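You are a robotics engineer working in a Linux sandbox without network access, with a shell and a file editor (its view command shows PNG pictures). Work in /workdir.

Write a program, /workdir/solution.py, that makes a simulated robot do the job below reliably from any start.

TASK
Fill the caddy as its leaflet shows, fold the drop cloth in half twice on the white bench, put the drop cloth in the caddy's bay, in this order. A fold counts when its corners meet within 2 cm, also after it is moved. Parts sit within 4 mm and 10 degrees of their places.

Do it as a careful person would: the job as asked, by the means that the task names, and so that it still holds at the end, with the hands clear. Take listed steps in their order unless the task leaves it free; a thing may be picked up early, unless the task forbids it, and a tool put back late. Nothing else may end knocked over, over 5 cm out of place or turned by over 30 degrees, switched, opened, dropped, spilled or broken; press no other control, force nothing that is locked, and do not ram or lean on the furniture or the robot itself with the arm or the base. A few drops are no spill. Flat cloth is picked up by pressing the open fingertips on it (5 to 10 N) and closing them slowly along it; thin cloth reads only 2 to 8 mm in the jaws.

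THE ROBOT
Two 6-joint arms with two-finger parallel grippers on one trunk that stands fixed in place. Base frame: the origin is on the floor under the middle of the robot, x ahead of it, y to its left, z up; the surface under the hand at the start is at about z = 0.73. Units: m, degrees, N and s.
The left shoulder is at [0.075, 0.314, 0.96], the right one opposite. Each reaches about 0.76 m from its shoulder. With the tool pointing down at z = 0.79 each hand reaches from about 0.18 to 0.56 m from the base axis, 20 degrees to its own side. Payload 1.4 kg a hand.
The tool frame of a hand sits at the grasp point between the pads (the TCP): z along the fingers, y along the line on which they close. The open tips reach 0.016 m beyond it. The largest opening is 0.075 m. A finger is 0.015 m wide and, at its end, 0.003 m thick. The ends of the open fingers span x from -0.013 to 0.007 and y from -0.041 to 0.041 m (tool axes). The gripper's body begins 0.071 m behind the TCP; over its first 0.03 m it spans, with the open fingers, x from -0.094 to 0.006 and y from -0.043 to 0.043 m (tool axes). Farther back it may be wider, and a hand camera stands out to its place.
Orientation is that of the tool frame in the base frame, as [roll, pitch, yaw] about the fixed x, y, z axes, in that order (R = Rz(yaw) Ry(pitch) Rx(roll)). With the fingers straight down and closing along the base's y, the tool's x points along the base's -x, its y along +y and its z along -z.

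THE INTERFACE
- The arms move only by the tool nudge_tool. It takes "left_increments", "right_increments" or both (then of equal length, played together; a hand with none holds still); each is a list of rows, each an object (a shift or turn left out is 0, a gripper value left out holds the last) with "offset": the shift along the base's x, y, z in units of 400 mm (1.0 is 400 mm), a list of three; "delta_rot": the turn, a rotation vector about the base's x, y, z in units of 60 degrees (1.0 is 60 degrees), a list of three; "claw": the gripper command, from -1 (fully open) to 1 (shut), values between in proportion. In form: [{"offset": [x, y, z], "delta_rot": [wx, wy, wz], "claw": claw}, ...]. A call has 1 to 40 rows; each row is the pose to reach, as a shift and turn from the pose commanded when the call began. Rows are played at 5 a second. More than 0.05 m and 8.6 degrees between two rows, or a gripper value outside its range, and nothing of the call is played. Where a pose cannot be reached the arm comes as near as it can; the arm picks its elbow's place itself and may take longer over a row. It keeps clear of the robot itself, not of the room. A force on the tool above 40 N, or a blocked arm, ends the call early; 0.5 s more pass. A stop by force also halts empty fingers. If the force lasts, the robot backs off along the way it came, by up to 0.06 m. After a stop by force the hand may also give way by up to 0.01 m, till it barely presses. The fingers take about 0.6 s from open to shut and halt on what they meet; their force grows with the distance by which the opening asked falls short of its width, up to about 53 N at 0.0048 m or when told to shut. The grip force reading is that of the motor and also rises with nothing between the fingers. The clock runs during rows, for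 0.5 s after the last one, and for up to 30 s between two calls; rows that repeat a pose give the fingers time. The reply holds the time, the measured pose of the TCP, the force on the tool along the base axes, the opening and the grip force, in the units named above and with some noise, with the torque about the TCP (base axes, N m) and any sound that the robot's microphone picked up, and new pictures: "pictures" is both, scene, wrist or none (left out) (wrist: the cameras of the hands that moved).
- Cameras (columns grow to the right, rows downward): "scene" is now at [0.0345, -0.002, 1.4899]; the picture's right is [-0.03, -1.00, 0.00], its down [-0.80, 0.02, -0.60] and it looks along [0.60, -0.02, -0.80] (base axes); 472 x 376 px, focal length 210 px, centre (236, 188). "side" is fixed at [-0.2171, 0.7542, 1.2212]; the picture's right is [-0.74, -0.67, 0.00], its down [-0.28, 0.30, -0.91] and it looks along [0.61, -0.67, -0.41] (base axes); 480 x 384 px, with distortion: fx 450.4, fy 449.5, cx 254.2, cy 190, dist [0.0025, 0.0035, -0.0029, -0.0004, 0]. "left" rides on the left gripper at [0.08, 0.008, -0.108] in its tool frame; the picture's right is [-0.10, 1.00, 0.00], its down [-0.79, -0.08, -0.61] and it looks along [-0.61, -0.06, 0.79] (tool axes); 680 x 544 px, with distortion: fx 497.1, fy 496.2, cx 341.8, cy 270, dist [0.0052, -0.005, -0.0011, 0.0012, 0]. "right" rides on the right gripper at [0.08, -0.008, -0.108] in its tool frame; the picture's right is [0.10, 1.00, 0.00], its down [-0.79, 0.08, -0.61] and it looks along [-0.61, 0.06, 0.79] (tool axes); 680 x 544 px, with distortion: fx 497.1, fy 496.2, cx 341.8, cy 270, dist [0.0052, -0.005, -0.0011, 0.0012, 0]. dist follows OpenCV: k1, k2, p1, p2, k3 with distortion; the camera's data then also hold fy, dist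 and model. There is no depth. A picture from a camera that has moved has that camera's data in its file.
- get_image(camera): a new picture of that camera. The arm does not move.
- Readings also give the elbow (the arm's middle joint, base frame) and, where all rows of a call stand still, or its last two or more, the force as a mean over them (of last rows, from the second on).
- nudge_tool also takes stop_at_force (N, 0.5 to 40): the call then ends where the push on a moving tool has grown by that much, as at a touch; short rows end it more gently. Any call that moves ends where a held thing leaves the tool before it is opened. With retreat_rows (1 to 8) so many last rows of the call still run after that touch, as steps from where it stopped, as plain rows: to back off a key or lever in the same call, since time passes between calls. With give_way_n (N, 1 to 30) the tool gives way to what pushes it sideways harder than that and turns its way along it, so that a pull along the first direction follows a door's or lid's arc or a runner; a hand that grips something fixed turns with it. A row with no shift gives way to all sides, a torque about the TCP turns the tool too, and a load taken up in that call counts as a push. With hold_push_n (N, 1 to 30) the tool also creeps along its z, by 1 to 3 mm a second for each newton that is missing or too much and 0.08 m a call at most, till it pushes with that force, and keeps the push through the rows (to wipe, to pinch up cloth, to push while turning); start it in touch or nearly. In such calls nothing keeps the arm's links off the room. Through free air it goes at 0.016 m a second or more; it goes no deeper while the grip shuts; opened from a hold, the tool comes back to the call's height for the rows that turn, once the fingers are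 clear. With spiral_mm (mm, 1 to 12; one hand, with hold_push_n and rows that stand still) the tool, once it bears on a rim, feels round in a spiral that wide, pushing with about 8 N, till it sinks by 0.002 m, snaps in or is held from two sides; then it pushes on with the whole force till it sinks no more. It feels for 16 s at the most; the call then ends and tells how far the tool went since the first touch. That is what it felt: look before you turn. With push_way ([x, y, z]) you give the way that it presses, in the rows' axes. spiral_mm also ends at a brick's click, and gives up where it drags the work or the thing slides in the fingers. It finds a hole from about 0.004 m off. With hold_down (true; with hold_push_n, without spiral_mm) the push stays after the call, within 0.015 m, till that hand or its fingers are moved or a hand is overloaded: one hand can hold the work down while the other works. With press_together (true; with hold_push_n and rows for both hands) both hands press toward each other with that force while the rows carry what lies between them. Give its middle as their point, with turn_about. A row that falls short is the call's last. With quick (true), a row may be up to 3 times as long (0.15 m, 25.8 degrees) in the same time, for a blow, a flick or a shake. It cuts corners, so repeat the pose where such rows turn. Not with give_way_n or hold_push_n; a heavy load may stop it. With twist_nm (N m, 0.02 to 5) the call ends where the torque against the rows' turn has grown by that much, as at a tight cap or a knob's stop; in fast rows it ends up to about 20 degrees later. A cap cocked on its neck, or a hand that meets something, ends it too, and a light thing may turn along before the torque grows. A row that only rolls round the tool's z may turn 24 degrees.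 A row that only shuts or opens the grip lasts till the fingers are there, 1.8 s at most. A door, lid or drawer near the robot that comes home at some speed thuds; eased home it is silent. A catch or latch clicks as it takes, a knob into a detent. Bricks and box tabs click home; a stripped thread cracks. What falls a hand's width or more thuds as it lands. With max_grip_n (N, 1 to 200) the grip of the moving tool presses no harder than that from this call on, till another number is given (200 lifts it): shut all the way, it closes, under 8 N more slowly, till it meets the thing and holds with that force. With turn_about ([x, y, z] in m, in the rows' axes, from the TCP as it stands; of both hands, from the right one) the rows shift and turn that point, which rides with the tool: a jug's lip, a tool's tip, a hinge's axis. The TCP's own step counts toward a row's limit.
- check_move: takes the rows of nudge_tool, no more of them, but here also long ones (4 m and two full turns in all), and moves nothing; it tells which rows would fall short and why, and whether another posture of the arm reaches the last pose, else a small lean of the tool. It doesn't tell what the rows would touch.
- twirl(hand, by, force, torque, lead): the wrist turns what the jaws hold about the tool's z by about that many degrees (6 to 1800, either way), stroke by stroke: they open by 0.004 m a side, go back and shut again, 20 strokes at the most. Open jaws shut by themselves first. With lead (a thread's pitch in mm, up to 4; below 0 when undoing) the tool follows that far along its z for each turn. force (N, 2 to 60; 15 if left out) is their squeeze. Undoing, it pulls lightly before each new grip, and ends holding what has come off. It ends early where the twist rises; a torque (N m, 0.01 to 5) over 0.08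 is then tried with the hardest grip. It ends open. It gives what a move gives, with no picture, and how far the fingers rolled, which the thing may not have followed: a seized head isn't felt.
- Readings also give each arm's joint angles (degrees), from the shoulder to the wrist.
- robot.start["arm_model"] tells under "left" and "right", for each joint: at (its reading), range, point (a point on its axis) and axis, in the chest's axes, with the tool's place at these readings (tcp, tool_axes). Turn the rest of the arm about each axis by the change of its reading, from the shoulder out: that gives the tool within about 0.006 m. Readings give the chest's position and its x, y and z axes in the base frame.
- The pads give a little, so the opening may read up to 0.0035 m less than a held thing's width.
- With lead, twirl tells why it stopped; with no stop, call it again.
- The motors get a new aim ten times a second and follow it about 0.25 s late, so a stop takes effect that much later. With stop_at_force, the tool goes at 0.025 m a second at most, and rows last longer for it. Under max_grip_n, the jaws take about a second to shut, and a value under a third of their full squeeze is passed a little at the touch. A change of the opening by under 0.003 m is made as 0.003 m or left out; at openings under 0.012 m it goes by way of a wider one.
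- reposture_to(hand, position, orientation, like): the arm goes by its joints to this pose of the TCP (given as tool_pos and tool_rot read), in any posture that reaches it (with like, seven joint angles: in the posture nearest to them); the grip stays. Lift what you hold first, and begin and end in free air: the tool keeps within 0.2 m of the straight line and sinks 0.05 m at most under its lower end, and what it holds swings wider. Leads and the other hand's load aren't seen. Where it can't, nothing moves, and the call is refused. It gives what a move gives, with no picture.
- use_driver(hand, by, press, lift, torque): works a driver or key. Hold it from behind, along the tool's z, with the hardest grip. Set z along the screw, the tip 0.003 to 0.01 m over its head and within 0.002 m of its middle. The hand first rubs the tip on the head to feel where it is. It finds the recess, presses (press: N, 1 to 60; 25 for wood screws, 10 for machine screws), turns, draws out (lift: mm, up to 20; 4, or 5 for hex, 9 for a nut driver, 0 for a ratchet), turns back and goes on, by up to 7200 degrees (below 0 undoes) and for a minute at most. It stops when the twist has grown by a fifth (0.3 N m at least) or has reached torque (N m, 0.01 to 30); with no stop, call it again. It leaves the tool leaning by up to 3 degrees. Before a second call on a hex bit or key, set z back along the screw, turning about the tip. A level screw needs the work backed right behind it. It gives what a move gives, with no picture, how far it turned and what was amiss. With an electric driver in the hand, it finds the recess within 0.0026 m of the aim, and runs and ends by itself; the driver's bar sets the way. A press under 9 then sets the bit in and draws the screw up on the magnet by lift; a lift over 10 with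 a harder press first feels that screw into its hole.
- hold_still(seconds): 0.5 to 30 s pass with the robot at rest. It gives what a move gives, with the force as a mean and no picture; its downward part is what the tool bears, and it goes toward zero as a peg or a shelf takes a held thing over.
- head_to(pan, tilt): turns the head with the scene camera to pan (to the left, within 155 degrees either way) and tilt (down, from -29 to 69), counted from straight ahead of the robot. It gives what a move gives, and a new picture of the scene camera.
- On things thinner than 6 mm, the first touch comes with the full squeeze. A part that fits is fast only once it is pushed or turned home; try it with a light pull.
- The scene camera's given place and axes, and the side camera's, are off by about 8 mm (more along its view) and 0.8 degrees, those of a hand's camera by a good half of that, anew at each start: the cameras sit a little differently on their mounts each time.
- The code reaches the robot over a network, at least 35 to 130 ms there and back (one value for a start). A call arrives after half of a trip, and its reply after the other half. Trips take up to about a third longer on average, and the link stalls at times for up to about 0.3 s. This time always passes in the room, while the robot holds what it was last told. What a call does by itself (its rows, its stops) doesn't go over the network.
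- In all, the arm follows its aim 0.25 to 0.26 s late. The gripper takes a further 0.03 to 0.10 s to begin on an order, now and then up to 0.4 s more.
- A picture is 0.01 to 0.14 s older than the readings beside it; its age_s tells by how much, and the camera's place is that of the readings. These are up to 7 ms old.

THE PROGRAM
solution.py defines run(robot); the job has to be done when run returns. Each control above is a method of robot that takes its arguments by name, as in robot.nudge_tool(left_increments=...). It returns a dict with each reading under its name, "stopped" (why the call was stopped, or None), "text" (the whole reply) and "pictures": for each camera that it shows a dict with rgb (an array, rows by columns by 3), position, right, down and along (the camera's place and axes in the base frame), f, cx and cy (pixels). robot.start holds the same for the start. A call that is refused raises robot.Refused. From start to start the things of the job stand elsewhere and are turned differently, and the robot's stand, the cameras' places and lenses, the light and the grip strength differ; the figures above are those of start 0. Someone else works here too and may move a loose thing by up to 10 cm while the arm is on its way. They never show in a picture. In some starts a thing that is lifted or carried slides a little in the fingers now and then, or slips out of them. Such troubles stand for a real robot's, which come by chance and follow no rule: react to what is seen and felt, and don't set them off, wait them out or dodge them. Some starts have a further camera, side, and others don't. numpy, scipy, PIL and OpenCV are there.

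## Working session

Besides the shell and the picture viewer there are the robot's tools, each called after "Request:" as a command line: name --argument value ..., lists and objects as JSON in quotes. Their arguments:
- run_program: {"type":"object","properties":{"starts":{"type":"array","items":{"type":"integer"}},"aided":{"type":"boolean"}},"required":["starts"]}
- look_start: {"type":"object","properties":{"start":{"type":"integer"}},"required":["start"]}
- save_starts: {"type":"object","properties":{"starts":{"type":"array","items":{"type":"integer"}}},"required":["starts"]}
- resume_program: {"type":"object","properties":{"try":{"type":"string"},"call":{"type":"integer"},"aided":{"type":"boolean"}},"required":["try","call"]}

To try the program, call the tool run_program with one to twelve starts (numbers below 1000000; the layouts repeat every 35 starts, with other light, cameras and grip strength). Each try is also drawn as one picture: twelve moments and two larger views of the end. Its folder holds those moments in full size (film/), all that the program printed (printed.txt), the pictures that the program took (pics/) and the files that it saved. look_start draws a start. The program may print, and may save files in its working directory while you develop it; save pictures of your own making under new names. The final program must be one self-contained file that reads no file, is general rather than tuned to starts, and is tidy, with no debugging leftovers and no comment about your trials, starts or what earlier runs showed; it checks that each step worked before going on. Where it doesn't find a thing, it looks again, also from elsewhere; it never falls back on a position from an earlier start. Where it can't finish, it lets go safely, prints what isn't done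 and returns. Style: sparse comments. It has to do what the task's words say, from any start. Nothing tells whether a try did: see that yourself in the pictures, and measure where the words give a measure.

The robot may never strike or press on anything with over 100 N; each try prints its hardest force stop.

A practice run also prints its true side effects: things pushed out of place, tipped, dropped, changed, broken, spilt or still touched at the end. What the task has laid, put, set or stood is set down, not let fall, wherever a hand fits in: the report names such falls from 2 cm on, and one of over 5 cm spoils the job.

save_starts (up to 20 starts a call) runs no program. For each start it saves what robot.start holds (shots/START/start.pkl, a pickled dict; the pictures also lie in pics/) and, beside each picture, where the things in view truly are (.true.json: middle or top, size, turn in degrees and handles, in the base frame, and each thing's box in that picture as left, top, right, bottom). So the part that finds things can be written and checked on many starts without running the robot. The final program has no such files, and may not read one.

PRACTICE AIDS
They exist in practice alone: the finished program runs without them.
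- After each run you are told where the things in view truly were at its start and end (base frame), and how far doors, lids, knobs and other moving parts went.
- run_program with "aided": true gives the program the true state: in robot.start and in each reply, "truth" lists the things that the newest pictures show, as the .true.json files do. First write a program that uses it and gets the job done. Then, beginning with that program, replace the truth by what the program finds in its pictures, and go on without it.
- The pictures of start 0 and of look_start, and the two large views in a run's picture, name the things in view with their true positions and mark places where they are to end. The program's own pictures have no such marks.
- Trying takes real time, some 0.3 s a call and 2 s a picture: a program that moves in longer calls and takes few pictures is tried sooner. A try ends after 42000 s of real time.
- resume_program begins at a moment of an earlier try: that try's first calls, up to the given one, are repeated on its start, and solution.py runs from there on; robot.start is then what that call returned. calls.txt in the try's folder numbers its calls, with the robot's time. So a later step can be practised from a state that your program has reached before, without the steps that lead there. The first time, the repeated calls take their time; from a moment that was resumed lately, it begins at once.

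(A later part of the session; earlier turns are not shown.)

```bash
cd /workdir && ls && wc -l src/*.py && cat mk.sh && cat src/a_base.py src/b_arm.py
```

```text
__pycache__
dev
exp
mk.sh
pics
runs
shots
solution.py
src
start0
states
tile.py
v
  118 src/a_base.py
  228 src/b_arm.py
  194 src/c_view.py
  198 src/d_marks.py
  170 src/e_world.py
  151 src/f_hands.py
  260 src/g_parts.py
  126 src/h_grasp.py
  265 src/i_fill.py
   53 src/p_cloth.py
 1763 total
#!/bin/bash
# mk.sh driver : src + dev harness + experiment driver -> solution.py
cat /workdir/src/*.py /workdir/dev/rec.py /workdir/dev/$1.py > /workdir/solution.py && python -m py_compile /workdir/solution.py
"""Fill the paint caddy, fold the drop cloth twice and lay it in the caddy's bay."""
from contextlib import suppress
from copy import copy
from functools import cache, reduce
from typing import NamedTuple

import cv2
import numpy as np
from numpy import cos, pi, radians, sin
from numpy.linalg import norm
from scipy import ndimage
from scipy.optimize import least_squares
from scipy.spatial.transform import Rotation

BENCH = 0.73
EAST, NORTH, UP = np.eye(3)
OPEN = 0.075


class Trouble(Exception):
    """A step could not be done."""


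class Blocked(Trouble):
    """The arm did not get where it was sent."""


class Dropped(Trouble):
    """What the hand held is gone."""


# ---------------------------------------------------------------- geometry

def turn(vector):
    return Rotation.from_rotvec(vector).as_matrix()


def turn_of(matrix):
    return Rotation.from_matrix(matrix).as_rotvec()


def about(axis, angle):
    angle = np.asarray(angle)[..., None, None]
    cross = np.cross(np.eye(3), axis)
    return np.eye(3) + sin(angle) * cross + (1 - cos(angle)) * (cross @ cross)


def unit(v):
    return v / np.maximum(norm(v, axis=-1, keepdims=True), 1e-12)


def level(angle):
    """Horizontal unit vectors."""
    return np.stack([cos(angle), sin(angle), np.zeros_like(angle)], -1)


def bearing(v):
    return np.arctan2(v[..., 1], v[..., 0])


def wrap(angle):
    return (angle + pi) % (2 * pi) - pi


def at_height(point, z):
    return np.array([point[0], point[1], z])


def frame_along(axis, side):
    x = unit(np.cross(side, axis))
    return np.c_[x, np.cross(axis, x), axis]


def hand_frame(heading, pitch):
    """Fingers down, then leaning forward by pitch towards heading."""
    return about(UP, heading) @ about(NORTH, pi - pitch)


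# -------------------------------------------------------------- kinematics

SHOULDER, UPPER_ARM, FOREARM, WRIST = np.array([[0.02, 0, 0.96], [0, 0, 0.264], [0.245, 0, 0.06], [0.074, 0, 0]])
TOOL_OFFSET = np.array([0.044, 0, 0.1663])
TOOL_AT_ZERO = about(NORTH, pi / 2)
JOINT_LOW = radians([-140, -88, -72, -88, -88, -118])
JOINT_HIGH = radians([140, 118, 85, 88, 88, 118])


def forward(base, q):
    """TCP, tool axes, and a point and an axis for each joint; for one or many postures."""
    q = np.moveaxis(q, -1, 0)
    swing = about(UP, q[0])
    upper, fore, wrist = (swing @ about(NORTH, angle) for angle in np.cumsum(q[1:4], 0))
    R = wrist @ about(UP, q[4]) @ about(EAST, q[5]) @ TOOL_AT_ZERO
    zero = np.zeros_like(R[..., 0])
    points = base + np.cumsum([zero, swing @ SHOULDER, upper @ UPPER_ARM, fore @ FOREARM, wrist @ WRIST, zero], 0)
    axes = np.array([swing[..., 2], swing[..., 1], swing[..., 1], swing[..., 1], wrist[..., 2], R[..., 2]])
    return points[5] + R @ TOOL_OFFSET, R, points, axes


def inverse(base, p, R):
    """Joint angles for one or many tool poses; the elbow bends past its limit where the arm is too short."""
    centre = p - R @ TOOL_OFFSET - base
    swing = bearing(centre)
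    M = about(UP, -swing) @ R @ TOOL_AT_ZERO.T
    dip = np.arctan2(-M[..., 2, 0], M[..., 0, 0])
    r = np.hypot(centre[..., 0], centre[..., 1]) - SHOULDER[0] - WRIST[0] * cos(dip)
    z = centre[..., 2] - SHOULDER[2] + WRIST[0] * sin(dip)
    upper, fore = norm(UPPER_ARM), norm(FOREARM)
    stretch = (r * r + z * z - upper ** 2 - fore ** 2) / (2 * upper * fore)
    bend = np.arccos(np.clip(stretch, -1, 1)) - np.sqrt(np.maximum(stretch - 1, 0))
    lift = np.arctan2(r, z) - np.arctan2(fore * sin(bend), upper + fore * cos(bend))
    elbow = bend - np.arctan2(FOREARM[0], FOREARM[2])
    return np.stack([swing, lift, elbow, dip - lift - elbow, np.arcsin(np.clip(M[..., 1, 0], -1, 1)),
                     np.arctan2(-M[..., 1, 2], M[..., 1, 1])], -1)


def margins(q):
    return np.minimum(q - JOINT_LOW, JOINT_HIGH - q)


class Arm:
    """One arm: its calibration, and commands that lead each joint by its friction lag."""
    shyness = 0

    def __init__(self, name, start):
        self.name = name
        self.side = 1 if name == 'left' else -1
        self.base = np.array([0.06, 0.3 * self.side, 0])
        self.offsets, self.shift, self.tilt = np.zeros(6), np.zeros(3), np.zeros(3)
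        self.read(start)
        self.aim = self.q.copy()
        self.opening = OPEN
        self.lag = np.stack([np.zeros(6), radians([0.25, 1.1, 0.8, 0.6, 0.7, 0.7])], 1)
        self.lag_cov = np.tile(np.diag(radians([0.3, 0.25]) ** 2), (6, 1, 1))
        camera = start['pictures'][name]
        p, R = forward(self.base, self.q)[:2]
        self.eye = R.T @ (camera['position'] - p), R.T @ camera_axes(camera)

    def read(self, reply):
        R = Rotation.from_euler('xyz', reply[self.name + '_tool_rot'], degrees=True).as_matrix()
        self.q = inverse(self.base, np.array(reply[self.name + '_tool_pos']), R)
        self.width = reply[self.name + '_width']
        self.force = np.array(reply[self.name + '_contact_force'])

    @property
    def mount(self):
        """The shift and turn by which the whole arm is off."""
        pivot, R = self.base + 0.96 * UP, turn(self.tilt + [0.002 * self.side, -0.015, 0])
        return pivot - R @ pivot + self.shift, R

    def chain(self, q=None):
        """Like forward, but as the arm truly stands."""
        origin, M = self.mount
        p, R, points, axes = forward(self.base, (self.q if q is None else q) + self.offsets)
        return p @ M.T + origin, M @ R, points @ M.T + origin, axes @ M.T

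    def pose(self, q=None):
        return self.chain(q)[:2]

    def joints(self, p, R):
        origin, M = self.mount
        return inverse(self.base, (p - origin) @ M, M.T @ R) - self.offsets

    def slack(self, p, R):
        """How far the joints stay from their limits, in radians; negative out of reach."""
        return margins(self.joints(p, R)).min(-1)

    def jacobian(self, point):
        """How a point that rides with the tool moves with each joint."""
        _, _, origins, axes = self.chain()
        return np.cross(axes, point - origins).T

    def raised(self, p, R, z):
        """The pose lifted to at least that height, and drawn in as far as the reach demands."""
        if z <= p[2]:
            return p, R
        points = at_height(p, z) - np.outer(np.arange(0, 0.15, 0.005), level(bearing(p - self.base)))
        return points[np.argmax(self.slack(points, R) > 0.03)], R

    def line(self, poses, start=None):
        """Joint path along straight lines through the poses."""
        q = self.q if start is None else start
        path, (p0, R0) = [q[None]], self.pose(q)
        for p, R in poses:
            w = turn_of(R @ R0.T)
            t = np.linspace(0, 1, 2 + int(max(norm(p - p0) / 0.01, norm(w) / 0.04)))[1:, None]
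            path.append(self.joints(p0 + t * (p - p0), turn(t * w) @ R0))
            p0, R0 = p, R
        return self.checked(np.vstack(path))

    def arc(self, pose, start=None):
        """Joint path that turns all joints evenly."""
        q, goal = self.q if start is None else start, self.joints(*pose)
        return self.checked(np.linspace(q, goal, 2 + int(np.abs(goal - q).max() / 0.03)))

    def checked(self, path):
        if (margins(path[1:]) + [0, 0, 0.2, 0, 0, 0]).min() < -0.07:
            raise Trouble(f'the {self.name} hand cannot reach')
        return path

    def effort(self, path):
        """Progress along a joint path, in rows at full speed."""
        p, R = forward(self.base, path)[:2]
        shifts, turns = norm(np.diff(p, axis=0), axis=1), norm(turn_of(R[1:] @ R[:-1].mT), axis=1)
        return np.r_[0, np.cumsum(np.maximum(shifts / 0.04, turns / 0.125) + 1e-6)]

    def lead(self, path):
        """Commands that drag the joints along the path."""
        middle, half = self.lag.T
        aims, aim, q = [], self.aim, self.q
        for goal in path:
            moving = np.abs(goal - q) > 0.08 * half + radians(0.02)
            aim = np.where(moving, goal + middle + half * np.sign(goal - q), aim)
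            q = np.where(moving, goal, q)
            aims.append(np.clip(aim, JOINT_LOW, JOINT_HIGH))
        return aims

    def learn(self, before, aims):
        """Update each joint's dead band from the lag that is left after a free move."""
        middle, half = self.lag.T
        q, way = before, np.zeros(6)
        for aim in aims:
            dragged = np.clip(q, aim - middle - half, aim - middle + half)
            way = np.where(np.abs(dragged - q) > 1e-4, np.sign(dragged - q), way)
            q = dragged
        for j in np.flatnonzero(way):
            h = np.array([1, way[j]])
            travel = min(np.abs(self.q - before).max(), 0.5)
            cov = self.lag_cov[j] + np.diag(radians([0.3, 0.15]) ** 2) * (travel + 0.02)
            gain = cov @ h / (h @ cov @ h + radians(0.15) ** 2)
            self.lag[j] += gain * (self.aim[j] - self.q[j] - h @ self.lag[j])
            self.lag_cov[j] = cov - np.outer(gain, h @ cov)
        self.lag[:, 1] = np.clip(self.lag[:, 1], radians(0.1), radians(2))
        self.lag[:, 0] = np.clip(self.lag[:, 0], *(self.aim - self.q + np.outer([-1.2, 1.2], self.lag[:, 1])))

    def forget_aim(self):
        """The robot has reset its command to about where the arm is."""
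        self.aim = self.q.copy()
        self.lag[:, 0] = 0
        self.lag_cov[:] = np.diag(radians([0.6, 0.1]) ** 2)


def camera_axes(picture):
    u, _, vt = np.linalg.svd(np.c_[picture['right'], picture['down'], picture['along']])
    return u @ vt


class Body:
    """Plays joint paths on the robot."""

    def __init__(self, robot):
        self.robot = robot
        self.left, self.right = self.arms = Arm('left', robot.start), Arm('right', robot.start)
        self.reply = robot.start

    def call(self, control, **arguments):
        self.reply = getattr(self.robot, control)(**arguments)
        for arm in self.arms:
            arm.read(self.reply)
        return self.reply

    def send(self, aims, openings=None, **options):
        """One call through the commanded joint angles; steps that are too long are split."""
        poses = {arm: [forward(arm.base, q)[:2] for q in [arm.aim, *aims[arm]]] for arm in aims}
        count = len(next(iter(aims.values())))
        widths = {arm: np.r_[arm.opening, np.broadcast_to((openings or {}).get(arm, arm.opening), count)] for arm in aims}
        rows = {arm: [] for arm in aims}
        for i in range(count):
            steps = {arm: (way[i + 1][0] - way[i][0], turn_of(way[i + 1][1] @ way[i][1].T)) for arm, way in poses.items()}
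            parts = 1 + int(max(max(norm(d) / 0.049, norm(w) / 0.147) for d, w in steps.values()))
            for arm, (d, w) in steps.items():
                p, R = poses[arm][i]
                rows[arm] += [(p + t * d, turn(t * w) @ R, widths[arm][i + 1]) for t in np.arange(1, parts + 1) / parts]
        origin = {arm: poses[arm][0] for arm in aims}
        total = len(next(iter(rows.values())))
        for first in range(0, total, 40):
            arguments = dict(options)
            if first + 40 < total:
                arguments.pop('pictures', None)
            for arm in aims:
                p0, R0 = origin[arm]
                arguments[arm.name + '_increments'] = [
                    {'offset': ((p - p0) / 0.4).tolist(), 'delta_rot': (turn_of(R @ R0.T) * 3 / pi).tolist(),
                     'claw': float(np.clip(1 - 2 * width / OPEN, -1, 1))} for p, R, width in rows[arm][first:first + 40]]
                origin[arm] = rows[arm][first:first + 40][-1][:2]
            reply = self.call('nudge_tool', **arguments)
            short = [arm for arm in aims if reply['stopped'] or f'{arm.name} hand out of reach' in reply['text']]
            for arm in aims:
                arm.aim, arm.opening = aims[arm][-1], widths[arm][-1]
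            for arm in short:
                arm.forget_aim()
            if short:
                return False
        return True

    def move(self, paths, speed=1.0, openings=None, free=True, rest=0, **options):
        """Run joint paths together, easing in and out. False if the robot stopped short."""
        efforts = {arm: arm.effort(path) for arm, path in paths.items()}
        length = max(effort[-1] for effort in efforts.values()) / speed
        pace = [1.0]
        while sum(pace) < length:
            i = np.arange(len(pace) + 1)
            pace = np.minimum(1, np.minimum(0.5 * (i + 1), 0.25 * 2.0 ** i[::-1]))
        t = np.r_[np.cumsum(pace) / sum(pace), np.ones(rest)]
        before = {arm: arm.q for arm in paths}
        aims = {arm: arm.lead(np.stack([np.interp(t * efforts[arm][-1], efforts[arm], joint) for joint in path.T], 1))
                for arm, path in paths.items()}
        done = self.send(aims, openings, **options)
        if done and free:
            for arm in paths:
                arm.learn(before[arm], aims[arm])
        return done

    def reach(self, goals, within=0.002, tries=3, speed=0.5, **options):
        """Straight to the goal poses, then correct what is left."""
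        for _ in range(tries):
            if not self.move({arm: arm.line([pose]) for arm, pose in goals.items()}, speed, **options):
                return False
            goals = {arm: (p, R) for arm, (p, R) in goals.items()
                     if norm(arm.pose()[0] - p) > within or norm(turn_of(arm.pose()[1] @ R.T)) > 10 * within}
            if not goals:
                break
        return True

    def inch(self, arm, *steps, free=True, **options):
        """Turn a few joints by these steps in turn, while their friction holds the others."""
        middle, half = arm.lag.T
        before, q, aims = arm.q, arm.q, []
        for step in steps:
            rows = 2 + int(np.abs(step).max() / 0.015)
            aims += list(q + middle + half * np.sign(step) + np.outer(np.arange(1, rows + 1) / rows, step))
            q = q + step
        done = self.send({arm: aims + aims[-1:]}, **options)
        if done and free:
            arm.learn(before, aims)
        return done

    def ease(self, *arms):
        """Stop pushing, without moving."""
        return self.send({arm: [arm.q + arm.lag[:, 0]] * 2 for arm in arms})

    def grip(self, openings, rows=1, **options):
        """Change the openings evenly over some rows while the arms stand still."""
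        ramps = {arm: np.linspace(min(arm.opening, arm.width) if width < arm.width else arm.width, width, rows + 1)[1:]
                 for arm, width in openings.items()}
        return self.send({arm: [arm.aim] * rows for arm in openings}, ramps, **options)
```

```bash
cd /workdir && cat src/c_view.py src/d_marks.py
```

```text
# ------------------------------------------------------------------ vision

# Outline of a finger in the hand camera's view: x, y beyond the pad's face, z (tool axes).
FINGER = np.array([[6.6, 23.6, -52], [6.6, 7.55, -13.6], [6.5, 2.7, 14.3], [5.9, 0, 13.7],
                   [-4.4, 0, 13.7], [-17, 0, -0.4], [-56.6, 2.7, -43.9]]) / 1000


def finger_outlines(width):
    return [(FINGER + [0, width / 2, 0]) * [1, side, 1] for side in (1, -1)]


class Edges:
    """Contour samples: points, tangents, and the colour step from left to right of each (zero for any step)."""

    def __init__(self, points, tangents, step):
        self.points = np.reshape(points, (-1, 3))
        self.tangents = np.broadcast_to(tangents, self.points.shape)
        self.steps = np.broadcast_to(np.asarray(step, float), self.points.shape)

    @staticmethod
    def join(parts):
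        return Edges(*(np.vstack([getattr(e, name) for e in parts]) for name in ('points', 'tangents', 'steps')))

    @staticmethod
    def line(a, b, count, step):
        a, b = np.array(a, float), np.array(b, float)
        return Edges(a + np.outer((np.arange(count) + 1) / (count + 1), b - a), unit(b - a), step)

    @staticmethod
    def circle(centre, radius, count, step):
        a = np.arange(count) * 2 * pi / count
        return Edges(centre + radius * level(a), level(a + pi / 2), step)

    def moved(self, p, R):
        return Edges(self.points @ R.T + p, self.tangents @ R.T, self.steps)

    def __getitem__(self, index):
        return Edges(self.points[index], self.tangents[index], self.steps[index])


class View:
    """An undistorted picture with the pose of its camera."""

    def __init__(self, picture, arm=None, q=None):
        self.focal = np.array([picture['f'], picture.get('fy', picture['f'])])
        self.centre = np.array([picture['cx'], picture['cy']], float)
        lens = np.vstack([np.c_[np.diag(self.focal), self.centre], [0, 0, 1]])
        rgb = cv2.undistort(np.asarray(picture['rgb']), lens, np.array(picture.get('dist', np.zeros(5)), float))
        self.image = cv2.GaussianBlur(rgb.astype(np.float32), (0, 0), 0.7)
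        self.hidden = np.ones(rgb.shape[:2], np.uint8)
        self.hidden[4:-4, 4:-4] = 0
        self.p, self.R = np.array(picture['position'], float), camera_axes(picture)
        self.arm, self.blurs = arm, {}
        if arm:
            self.q, self.width, self.play = arm.q if q is None else q, arm.width, np.zeros(6)
            self.place()

    def tool(self):
        return self.arm.pose(self.q + self.play)

    def place(self):
        p, R = self.tool()
        self.p, self.R = p + R @ self.arm.eye[0], R @ self.arm.eye[1]

    def hide_gripper(self):
        p, R = self.tool()
        self.hidden[430:] = 1
        for outline in finger_outlines(self.width):
            uv = self.project(np.vstack([outline, outline[0] - [0.04, 0, 0]]) @ R.T + p)
            polygon = [uv.round().astype(np.int32)]
            cv2.fillPoly(self.hidden, polygon, 1)
            cv2.polylines(self.hidden, polygon, True, 1, 7)
        return self

    def without(self, parts):
        """The same view with these parts masked."""
        view = copy(self)
        view.hidden = self.hidden.copy()
        for part in parts:
            ring = (part.radius + 0.001) * level(np.arange(16) * pi / 8) @ frame_along(part.axis, unit(part.axis + NORTH + 0.3)).T
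            points = np.vstack([ring + part.along(s) for s in (part.sunk, part.length)])
            if ((points - self.p) @ self.R[:, 2]).min() > 0.02:
                cv2.fillConvexPoly(view.hidden, cv2.convexHull(self.project(points).round().astype(np.int32)), 1)
        return view

    def project(self, points):
        c = (points - self.p) @ self.R
        return c[..., :2] / np.maximum(c[..., 2:], 1e-3) * self.focal + self.centre

    def ray(self, uv):
        xy = (np.asarray(uv) - self.centre) / self.focal
        return np.concatenate([xy, np.ones_like(xy[..., :1])], -1) @ self.R.T

    def on_plane(self, uv, z):
        ray = self.ray(uv)
        return self.p + ray * (z - self.p[2]) / np.minimum(ray[..., 2:], -1e-3)

    def sample(self, uv, image=None):
        """Picture values at pixel positions, and whether these can be seen."""
        at = np.clip(uv, -9, 9999).astype(np.float32).reshape(-1, uv.shape[-2], 2)
        values = cv2.remap(self.image if image is None else image, at, None, cv2.INTER_LINEAR)
        seen = cv2.remap(self.hidden, at, None, cv2.INTER_NEAREST, borderValue=1) == 0
        return values.reshape(uv.shape[:-1] + values.shape[2:]), seen.reshape(uv.shape[:-1])

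    def normals(self, edges):
        uv = self.project(edges.points)
        along = unit(self.project(edges.points + 1e-4 * edges.tangents) - uv)
        return uv, along[:, ::-1] * [-1, 1]

    def match(self, edges, reach):
        """The strongest fitting colour step near each sample: pixel, normal, found, visible."""
        uv, normal = self.normals(edges)
        s = np.arange(-reach - 1.5, reach + 1.6, 0.5)
        colours, seen = self.sample(uv[:, None] + normal[:, None] * s[:, None])
        change = (colours[:, 4:] - colours[:, :-4]) * (seen[:, 4:] & seen[:, :-4])[..., None]
        size = norm(edges.steps, axis=1)[:, None]
        slope = np.where(size > 0, np.einsum('nsc,nc->ns', change, unit(edges.steps)), norm(change, axis=2))
        s, size = s[2:-2], np.where(size > 0, size, 50)
        peaks = (slope[:, 1:-1] >= slope[:, :-2]) & (slope[:, 1:-1] > slope[:, 2:])
        merit = np.minimum(slope, 0.3 * size) * (1 - 0.5 * (s / s[-1]) ** 2) + 0.05 * slope
        k = 1 + (merit[:, 1:-1] * peaks).argmax(1)
        i = np.arange(len(k))
        a, b, c = slope[i, k - 1], slope[i, k], slope[i, k + 1]
        offset = s[k] + 0.25 * np.clip((a - c) / np.minimum(a - 2 * b + c, -1e-6), -2, 2)
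        visible = seen[:, seen.shape[1] // 2]
        found = visible & peaks[i, k - 1] & (b > np.maximum(0.1 * size[:, 0], 2.5)) & seen[i, k] & seen[i, k + 4]
        return uv + normal * offset[:, None], normal, found, visible

    def misfit(self, points, pixels, normal):
        """Distances from matched edges in pixels, and their gradients by the points."""
        c = (points - self.p) @ self.R
        scaled = normal * self.focal / c[:, 2:]
        gradient = np.c_[scaled, -(scaled * c[:, :2]).sum(1) / c[:, 2]] @ self.R.T
        return ((self.project(points) - pixels) * normal).sum(1), gradient

    def contrast(self, uv, normal, steps, gap):
        """How well each colour step shows between two points gap pixels to either side; 0 where hidden."""
        if gap not in self.blurs:
            self.blurs[gap] = cv2.GaussianBlur(self.image, (0, 0), gap / 2)
        (a, left), (b, right) = (self.sample(uv + side * gap * normal, self.blurs[gap]) for side in (-1, 1))
        weights = (steps / (0.5 * (steps ** 2).sum(-1, keepdims=True))).astype(np.float32)
        return np.clip(np.einsum('...c,...c', b - a, weights), -0.5, 1) * (left & right)

    def support(self, edges, shifts, gap):
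        """How many samples of the contour show when it is shifted in space."""
        return self.contrast(self.project(edges.points + shifts[:, None]), self.normals(edges)[1], edges.steps, gap).sum(1)


def grid(reach, step):
    """Level offsets on a square grid."""
    x = np.arange(-int(reach / step), int(reach / step) + 1) * step
    return np.stack([*np.meshgrid(x, x), np.zeros((len(x), len(x)))], -1).reshape(-1, 3)


def twist_jacobian(points, gradient, centre):
    """Derivatives by a turn about centre and by a shift of the points."""
    return np.c_[np.cross(points - centre, gradient), gradient]


def robust_step(residual, jacobian, scale, state, spread):
    """One Gauss-Newton step with Cauchy weights and a Gaussian prior round zero."""
    weight = 1 / (1 + (residual / scale) ** 2) / (2 * scale) ** 2
    normal = jacobian.T @ (jacobian * weight[:, None]) + np.diag(1 / spread ** 2)
    return -np.linalg.solve(normal, jacobian.T @ (weight * residual) + state / spread ** 2)


def fit_camera(view, edges, reaches, turn_spread, shift_spread):
    """Move the camera till the edges fit. Gives the numbers of fitting and of visible samples."""
    state, spread = np.zeros(6), np.repeat([turn_spread, shift_spread], 3)
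    for reach in reaches:
        pixels, normal, found, visible = view.match(edges, reach)
        for _ in range(3):
            residual, gradient = view.misfit(edges.points[found], pixels[found], normal[found])
            step = robust_step(residual, -twist_jacobian(edges.points[found], gradient, view.p), reach / 4, state, spread)
            state += step
            view.R, view.p = turn(step[:3]) @ view.R, view.p + step[3:]
    return (np.abs(residual) < 1).sum(), visible.sum()


def calibrate_eye(arm, pictures):
    """Find the hand camera's mount from the outline of the open fingers."""
    view = View(pictures[0])
    view.image = np.sort([View(picture).image for picture in pictures], 0)[-2]
    view.hidden[436:] = 1
    view.p, view.R = arm.eye
    parts = []
    for side, outline in zip((1, -1), finger_outlines(arm.width)):
        parts += [Edges.line(a, b, count, [50 * side] * 3) for a, b, count in zip(outline, outline[1:], (14, 8, 3, 4, 8, 12))]
    fitting, visible = fit_camera(view, Edges.join(parts), (30, 20, 12, 8, 5, 3, 2, 2), 0.007, 0.005)
    if fitting > 0.6 * visible:
        arm.eye = view.p, view.R
    return fitting > 0.6 * visible


# --------------------------------------------------- caddy, board and cloth

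PAINTS = {'red': (170, 40, 35), 'yellow': (215, 170, 40), 'green': (45, 115, 55),
          'blue': (45, 65, 135), 'white': (225, 220, 200), 'black': (45, 42, 38)}
WHITE, WOOD, BROWN, SHADE, CREAM, STRIPE = np.array(
    [(195, 190, 175), (205, 170, 100), (135, 97, 55), (70, 52, 28), (225, 210, 165), (85, 115, 145)], float)


def box_outline(eye, low, high, step, spacing=0.012):
    """Level edges of the outline of a box, as seen from eye."""
    corners = np.array([[low[0], low[1]], [high[0], low[1]], [high[0], high[1]], [low[0], high[1]]])
    parts = []
    for a, b in zip(corners, np.roll(corners, -1, 0)):
        z = low[2] if (eye[:2] - a) @ [b[1] - a[1], a[0] - b[0]] > 0 else high[2]
        parts.append(Edges.line([*a, z], [*b, z], int(norm(b - a) / spacing), step))
    return parts


class Landmark:
    """Something of known shape that lies flat on the bench at x, y and yaw."""

    def __init__(self, place):
        self.place = np.array(place, float)
        self.prior = self.place.copy()

    @property
    def frame(self):
        return at_height(self.place, BENCH), about(UP, self.place[2])

    def world(self, local):
        p, R = self.frame
        return np.asarray(local) @ R.T + p

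    def local(self, points):
        p, R = self.frame
        return (points - p) @ R

    def edges(self, view):
        return self.shape(self.local(view.p)).moved(*self.frame)


class Caddy(Landmark):
    TOP, RIM, FLOOR = 0.024, 0.036, 0.006
    HOLES = {colour: (-0.075 + 0.052 * (i % 3), -0.107 - 0.052 * (i // 3), 0.024) for i, colour in enumerate(PAINTS)}
    HOLES.update({i: (0.083, -0.095 - 0.038 * i, 0.024) for i in range(3)})

    def holes(self):
        return Edges.join([Edges.circle(hole, 0.01935, 48, WOOD - PAINTS[name]) if name in PAINTS else
                           Edges.circle(hole, 0.007, 24, WOOD - SHADE) for name, hole in self.HOLES.items()])

    def rims(self, eye):
        """The upper edges of the block and of the bay's walls."""
        loops = [[(x, y, z) for x, y in ((-w, b), (-w, a), (w, a), (w, b), (-w, b))] for w, a, b, z in
                 ((0.104, -0.188, -0.078, self.TOP), (0.105, -0.078, 0.188, self.RIM), (0.1, -0.073, 0.183, self.RIM))]
        loops[0] = loops[0][:5 if eye[1] < -0.078 else 4]
        return Edges.join([Edges.line(a, b, int(norm(np.subtract(a, b)) / 0.006), 0) for loop in loops for a, b in zip(loop, loop[1:])])

    def shape(self, eye):
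        parts = [Edges.circle(hole, 0.01935, 20, WOOD - PAINTS[name]) if name in PAINTS else
                 Edges.circle(hole, 0.007, 8, WOOD - SHADE) for name, hole in self.HOLES.items()]
        block = box_outline(eye, (-0.104, -0.188, 0), (0.104, -0.078, self.TOP), WHITE - 0.85 * WOOD)
        bay = box_outline(eye, (-0.105, -0.078, 0), (0.105, 0.188, self.RIM), WHITE - 0.85 * WOOD)
        return Edges.join(parts + block[:2] + block[3:] + bay[1:])


class Board(Landmark):
    TOP, BLOCKS = 0.012, (-0.052, 0, 0.052)

    def shape(self, eye):
        parts = box_outline(eye, (-0.075, -0.145, 0), (0.075, 0.145, self.TOP), WHITE - BROWN, 0.01)
        for x in self.BLOCKS:
            parts += box_outline(eye, (x - 0.015, 0.0905, 0.03), (x + 0.015, 0.1205, 0.03), (-30, -28, -20), 0.009)
        return Edges.join(parts)


class Sheet(Landmark):
    """The cloth while it lies open."""
    HALF = np.array([0.1995, 0.1472])

    def shape(self, eye):
        x, y = self.HALF
        far = eye[2] > 0.6
        parts = box_outline(eye, (-x, -y, 0.001), (x, y, 0.001), (-20, 0, 20), 0.03 if far else 0.015)
        stripes = [(0.0276, 0.048)] if far else [(0.0276, 0.034), (0.0416, 0.048)]
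        step = (60, 35, -10) if far else CREAM - STRIPE
        for outer, inner in stripes:
            for low, high in ((x - inner, x - outer), (outer - x, inner - x)):
                sides = box_outline(eye, (low, -y, 0.0015), (high, y, 0.0015), step, 0.01 if far else 0.024)
                ends = [Edges([(low + high) / 2, end * y, 0.0015], -end * EAST, step) for end in (-1, 1)]
                parts += sides + ends * 3
        return Edges.join(parts)


def sweep(mark, views, reach, step, yaws, gap):
    """For each yaw the best score and place on a grid round the landmark, best first."""
    shifts, places = grid(reach, step), []
    for yaw in yaws:
        trial = type(mark)(mark.place + [0, 0, yaw])
        score = sum(view.support(trial.edges(view), shifts, gap) for view in views)
        places.append((score.max(), type(mark)(trial.place + shifts[score.argmax()])))
    return sorted(places, key=lambda found: -found[0])


def find_landmark(guess, view, yaws):
    """Search the head camera's picture. Gives the landmark and the share of its outline that fits."""
    rough = sweep(guess, [view], 0.21, 0.01, yaws, 2.5)[:6]
    score, mark = max((sweep(mark, [view], 0.015, 0.003, radians(np.arange(-4, 5)), 1.5)[0] for _, mark in rough),
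                      key=lambda found: found[0])
    return mark, score / len(mark.edges(view).points)


def adjust(sightings, arms, landmarks, scale):
    """Fit the arms' calibrations and the landmarks' places to all matched edges together."""
    views = list({id(s[0]): s[0] for s in sightings}.values())
    blocks = [(arm, name, spread) for arm in arms for name, spread in
              (('offsets', radians([3] * 6)), ('shift', [0.012] * 3), ('tilt', [0.004, 0.004, 0.0001]))]
    blocks += [(mark, 'place', [0.015, 0.015, 0.03]) for mark in landmarks]
    blocks += [(view, 'play', radians([0.15] * 6)) for view in views]
    spread = np.concatenate([block[2] for block in blocks])
    ends = np.cumsum([len(block[2]) for block in blocks])
    at = {(id(owner), name): slice(end - len(size), end) for (owner, name, size), end in zip(blocks, ends)}
    for _ in range(3):
        residuals, jacobians = [], []
        for view, mark, local, pixels, normal in sightings:
            points = mark.world(local)
            residual, gradient = view.misfit(points, pixels, normal)
            _, _, origins, axes = view.arm.chain(view.q + view.play)
            by_joint = np.stack([-np.cross(points - o, gradient) @ a for o, a in zip(origins, axes)], 1)
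            J = np.zeros((len(points), len(spread)))
            J[:, at[id(view.arm), 'offsets']] = J[:, at[id(view), 'play']] = by_joint
            J[:, at[id(view.arm), 'shift']] = -gradient
            J[:, at[id(view.arm), 'tilt']] = -np.cross(points - origins[1], gradient)
            J[:, at[id(mark), 'place']] = twist_jacobian(points, gradient, mark.frame[0])[:, [3, 4, 2]]
            residuals.append(residual)
            jacobians.append(J)
        state = np.concatenate([getattr(owner, name) - (owner.prior if name == 'place' else 0) for owner, name, _ in blocks])
        step = robust_step(np.concatenate(residuals), np.vstack(jacobians), scale, state, spread)
        for owner, name, _ in blocks:
            setattr(owner, name, getattr(owner, name) + step[at[id(owner), name]])
        for view in views:
            view.place()


def lock_on(view, marks, reach):
    """Turn the camera to where the landmarks are in its picture. Gives the number of fitting samples."""
    view.place()
    edges, p, R = Edges.join([mark.edges(view) for mark in marks]), view.p, view.R
    shifts, results = grid(reach, 5)[:, :2], []
    for roll in (0, -0.05, 0.05) if reach > 40 else (0,):
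        view.p, view.R = p, R @ about(UP, roll)
        uv, normal = view.normals(edges)
        shift = shifts[view.contrast(uv + shifts[:, None], normal, edges.steps, 6).sum(1).argmax()] / view.focal
        view.R = view.R @ turn([shift[1], -shift[0], 0])
        results.append((*fit_camera(view, edges, (12, 8, 5, 3, 2), 0.015, 0.006), view.p, view.R))
    fitting, visible, view.p, view.R = max(results, key=lambda result: result[0])
    return fitting if fitting > max(0.45 * visible, 30) else 0


def calibrate_arm(arm, views, mark):
    """Lock on from several seed pictures; keep the calibration that explains the most. Gives that number."""
    def restore(offsets, shift, tilt, place, plays):
        arm.offsets, arm.shift, arm.tilt, mark.place = offsets, shift, tilt, place
        for view, view.play in zip(views, plays):
            view.place()

    def state():
        return arm.offsets, arm.shift, arm.tilt, mark.place, [view.play for view in views]

    blank, results = state(), [(0, state())]
    strength = {view: lock_on(view, [mark], 90) for view in views}
    order = sorted(views, key=lambda view: -strength[view])
    for seed in order[:4]:
        restore(*blank)
        sightings = []
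        for view in [seed] + [view for view in order if view is not seed]:
            if lock_on(view, [mark], 35 if sightings else 90):
                sightings += sight(view, [mark])
                adjust(sightings, [arm], [mark], 1.0)
                restore(*state())
        for reach in (5, 3) if sightings else ():
            adjust([s for view in views for s in sight(view, [mark], reach)] or sightings, [arm], [mark], reach / 4)
        results.append((sum(len(s[2]) for view in views for s in sight(view, [mark], 1.5)), state()))
    count, best = max(results, key=lambda result: result[0])
    restore(*best)
    return count


def sight(view, marks, reach=2):
    sightings = []
    for mark in marks:
        edges = mark.edges(view)
        pixels, normal, found, _ = view.match(edges, reach)
        found &= norm(edges.points - view.p, axis=1) < 0.6
        if found.sum() > 10:
            sightings.append((view, mark, mark.local(edges.points[found]), pixels[found], normal[found]))
    return sightings
```

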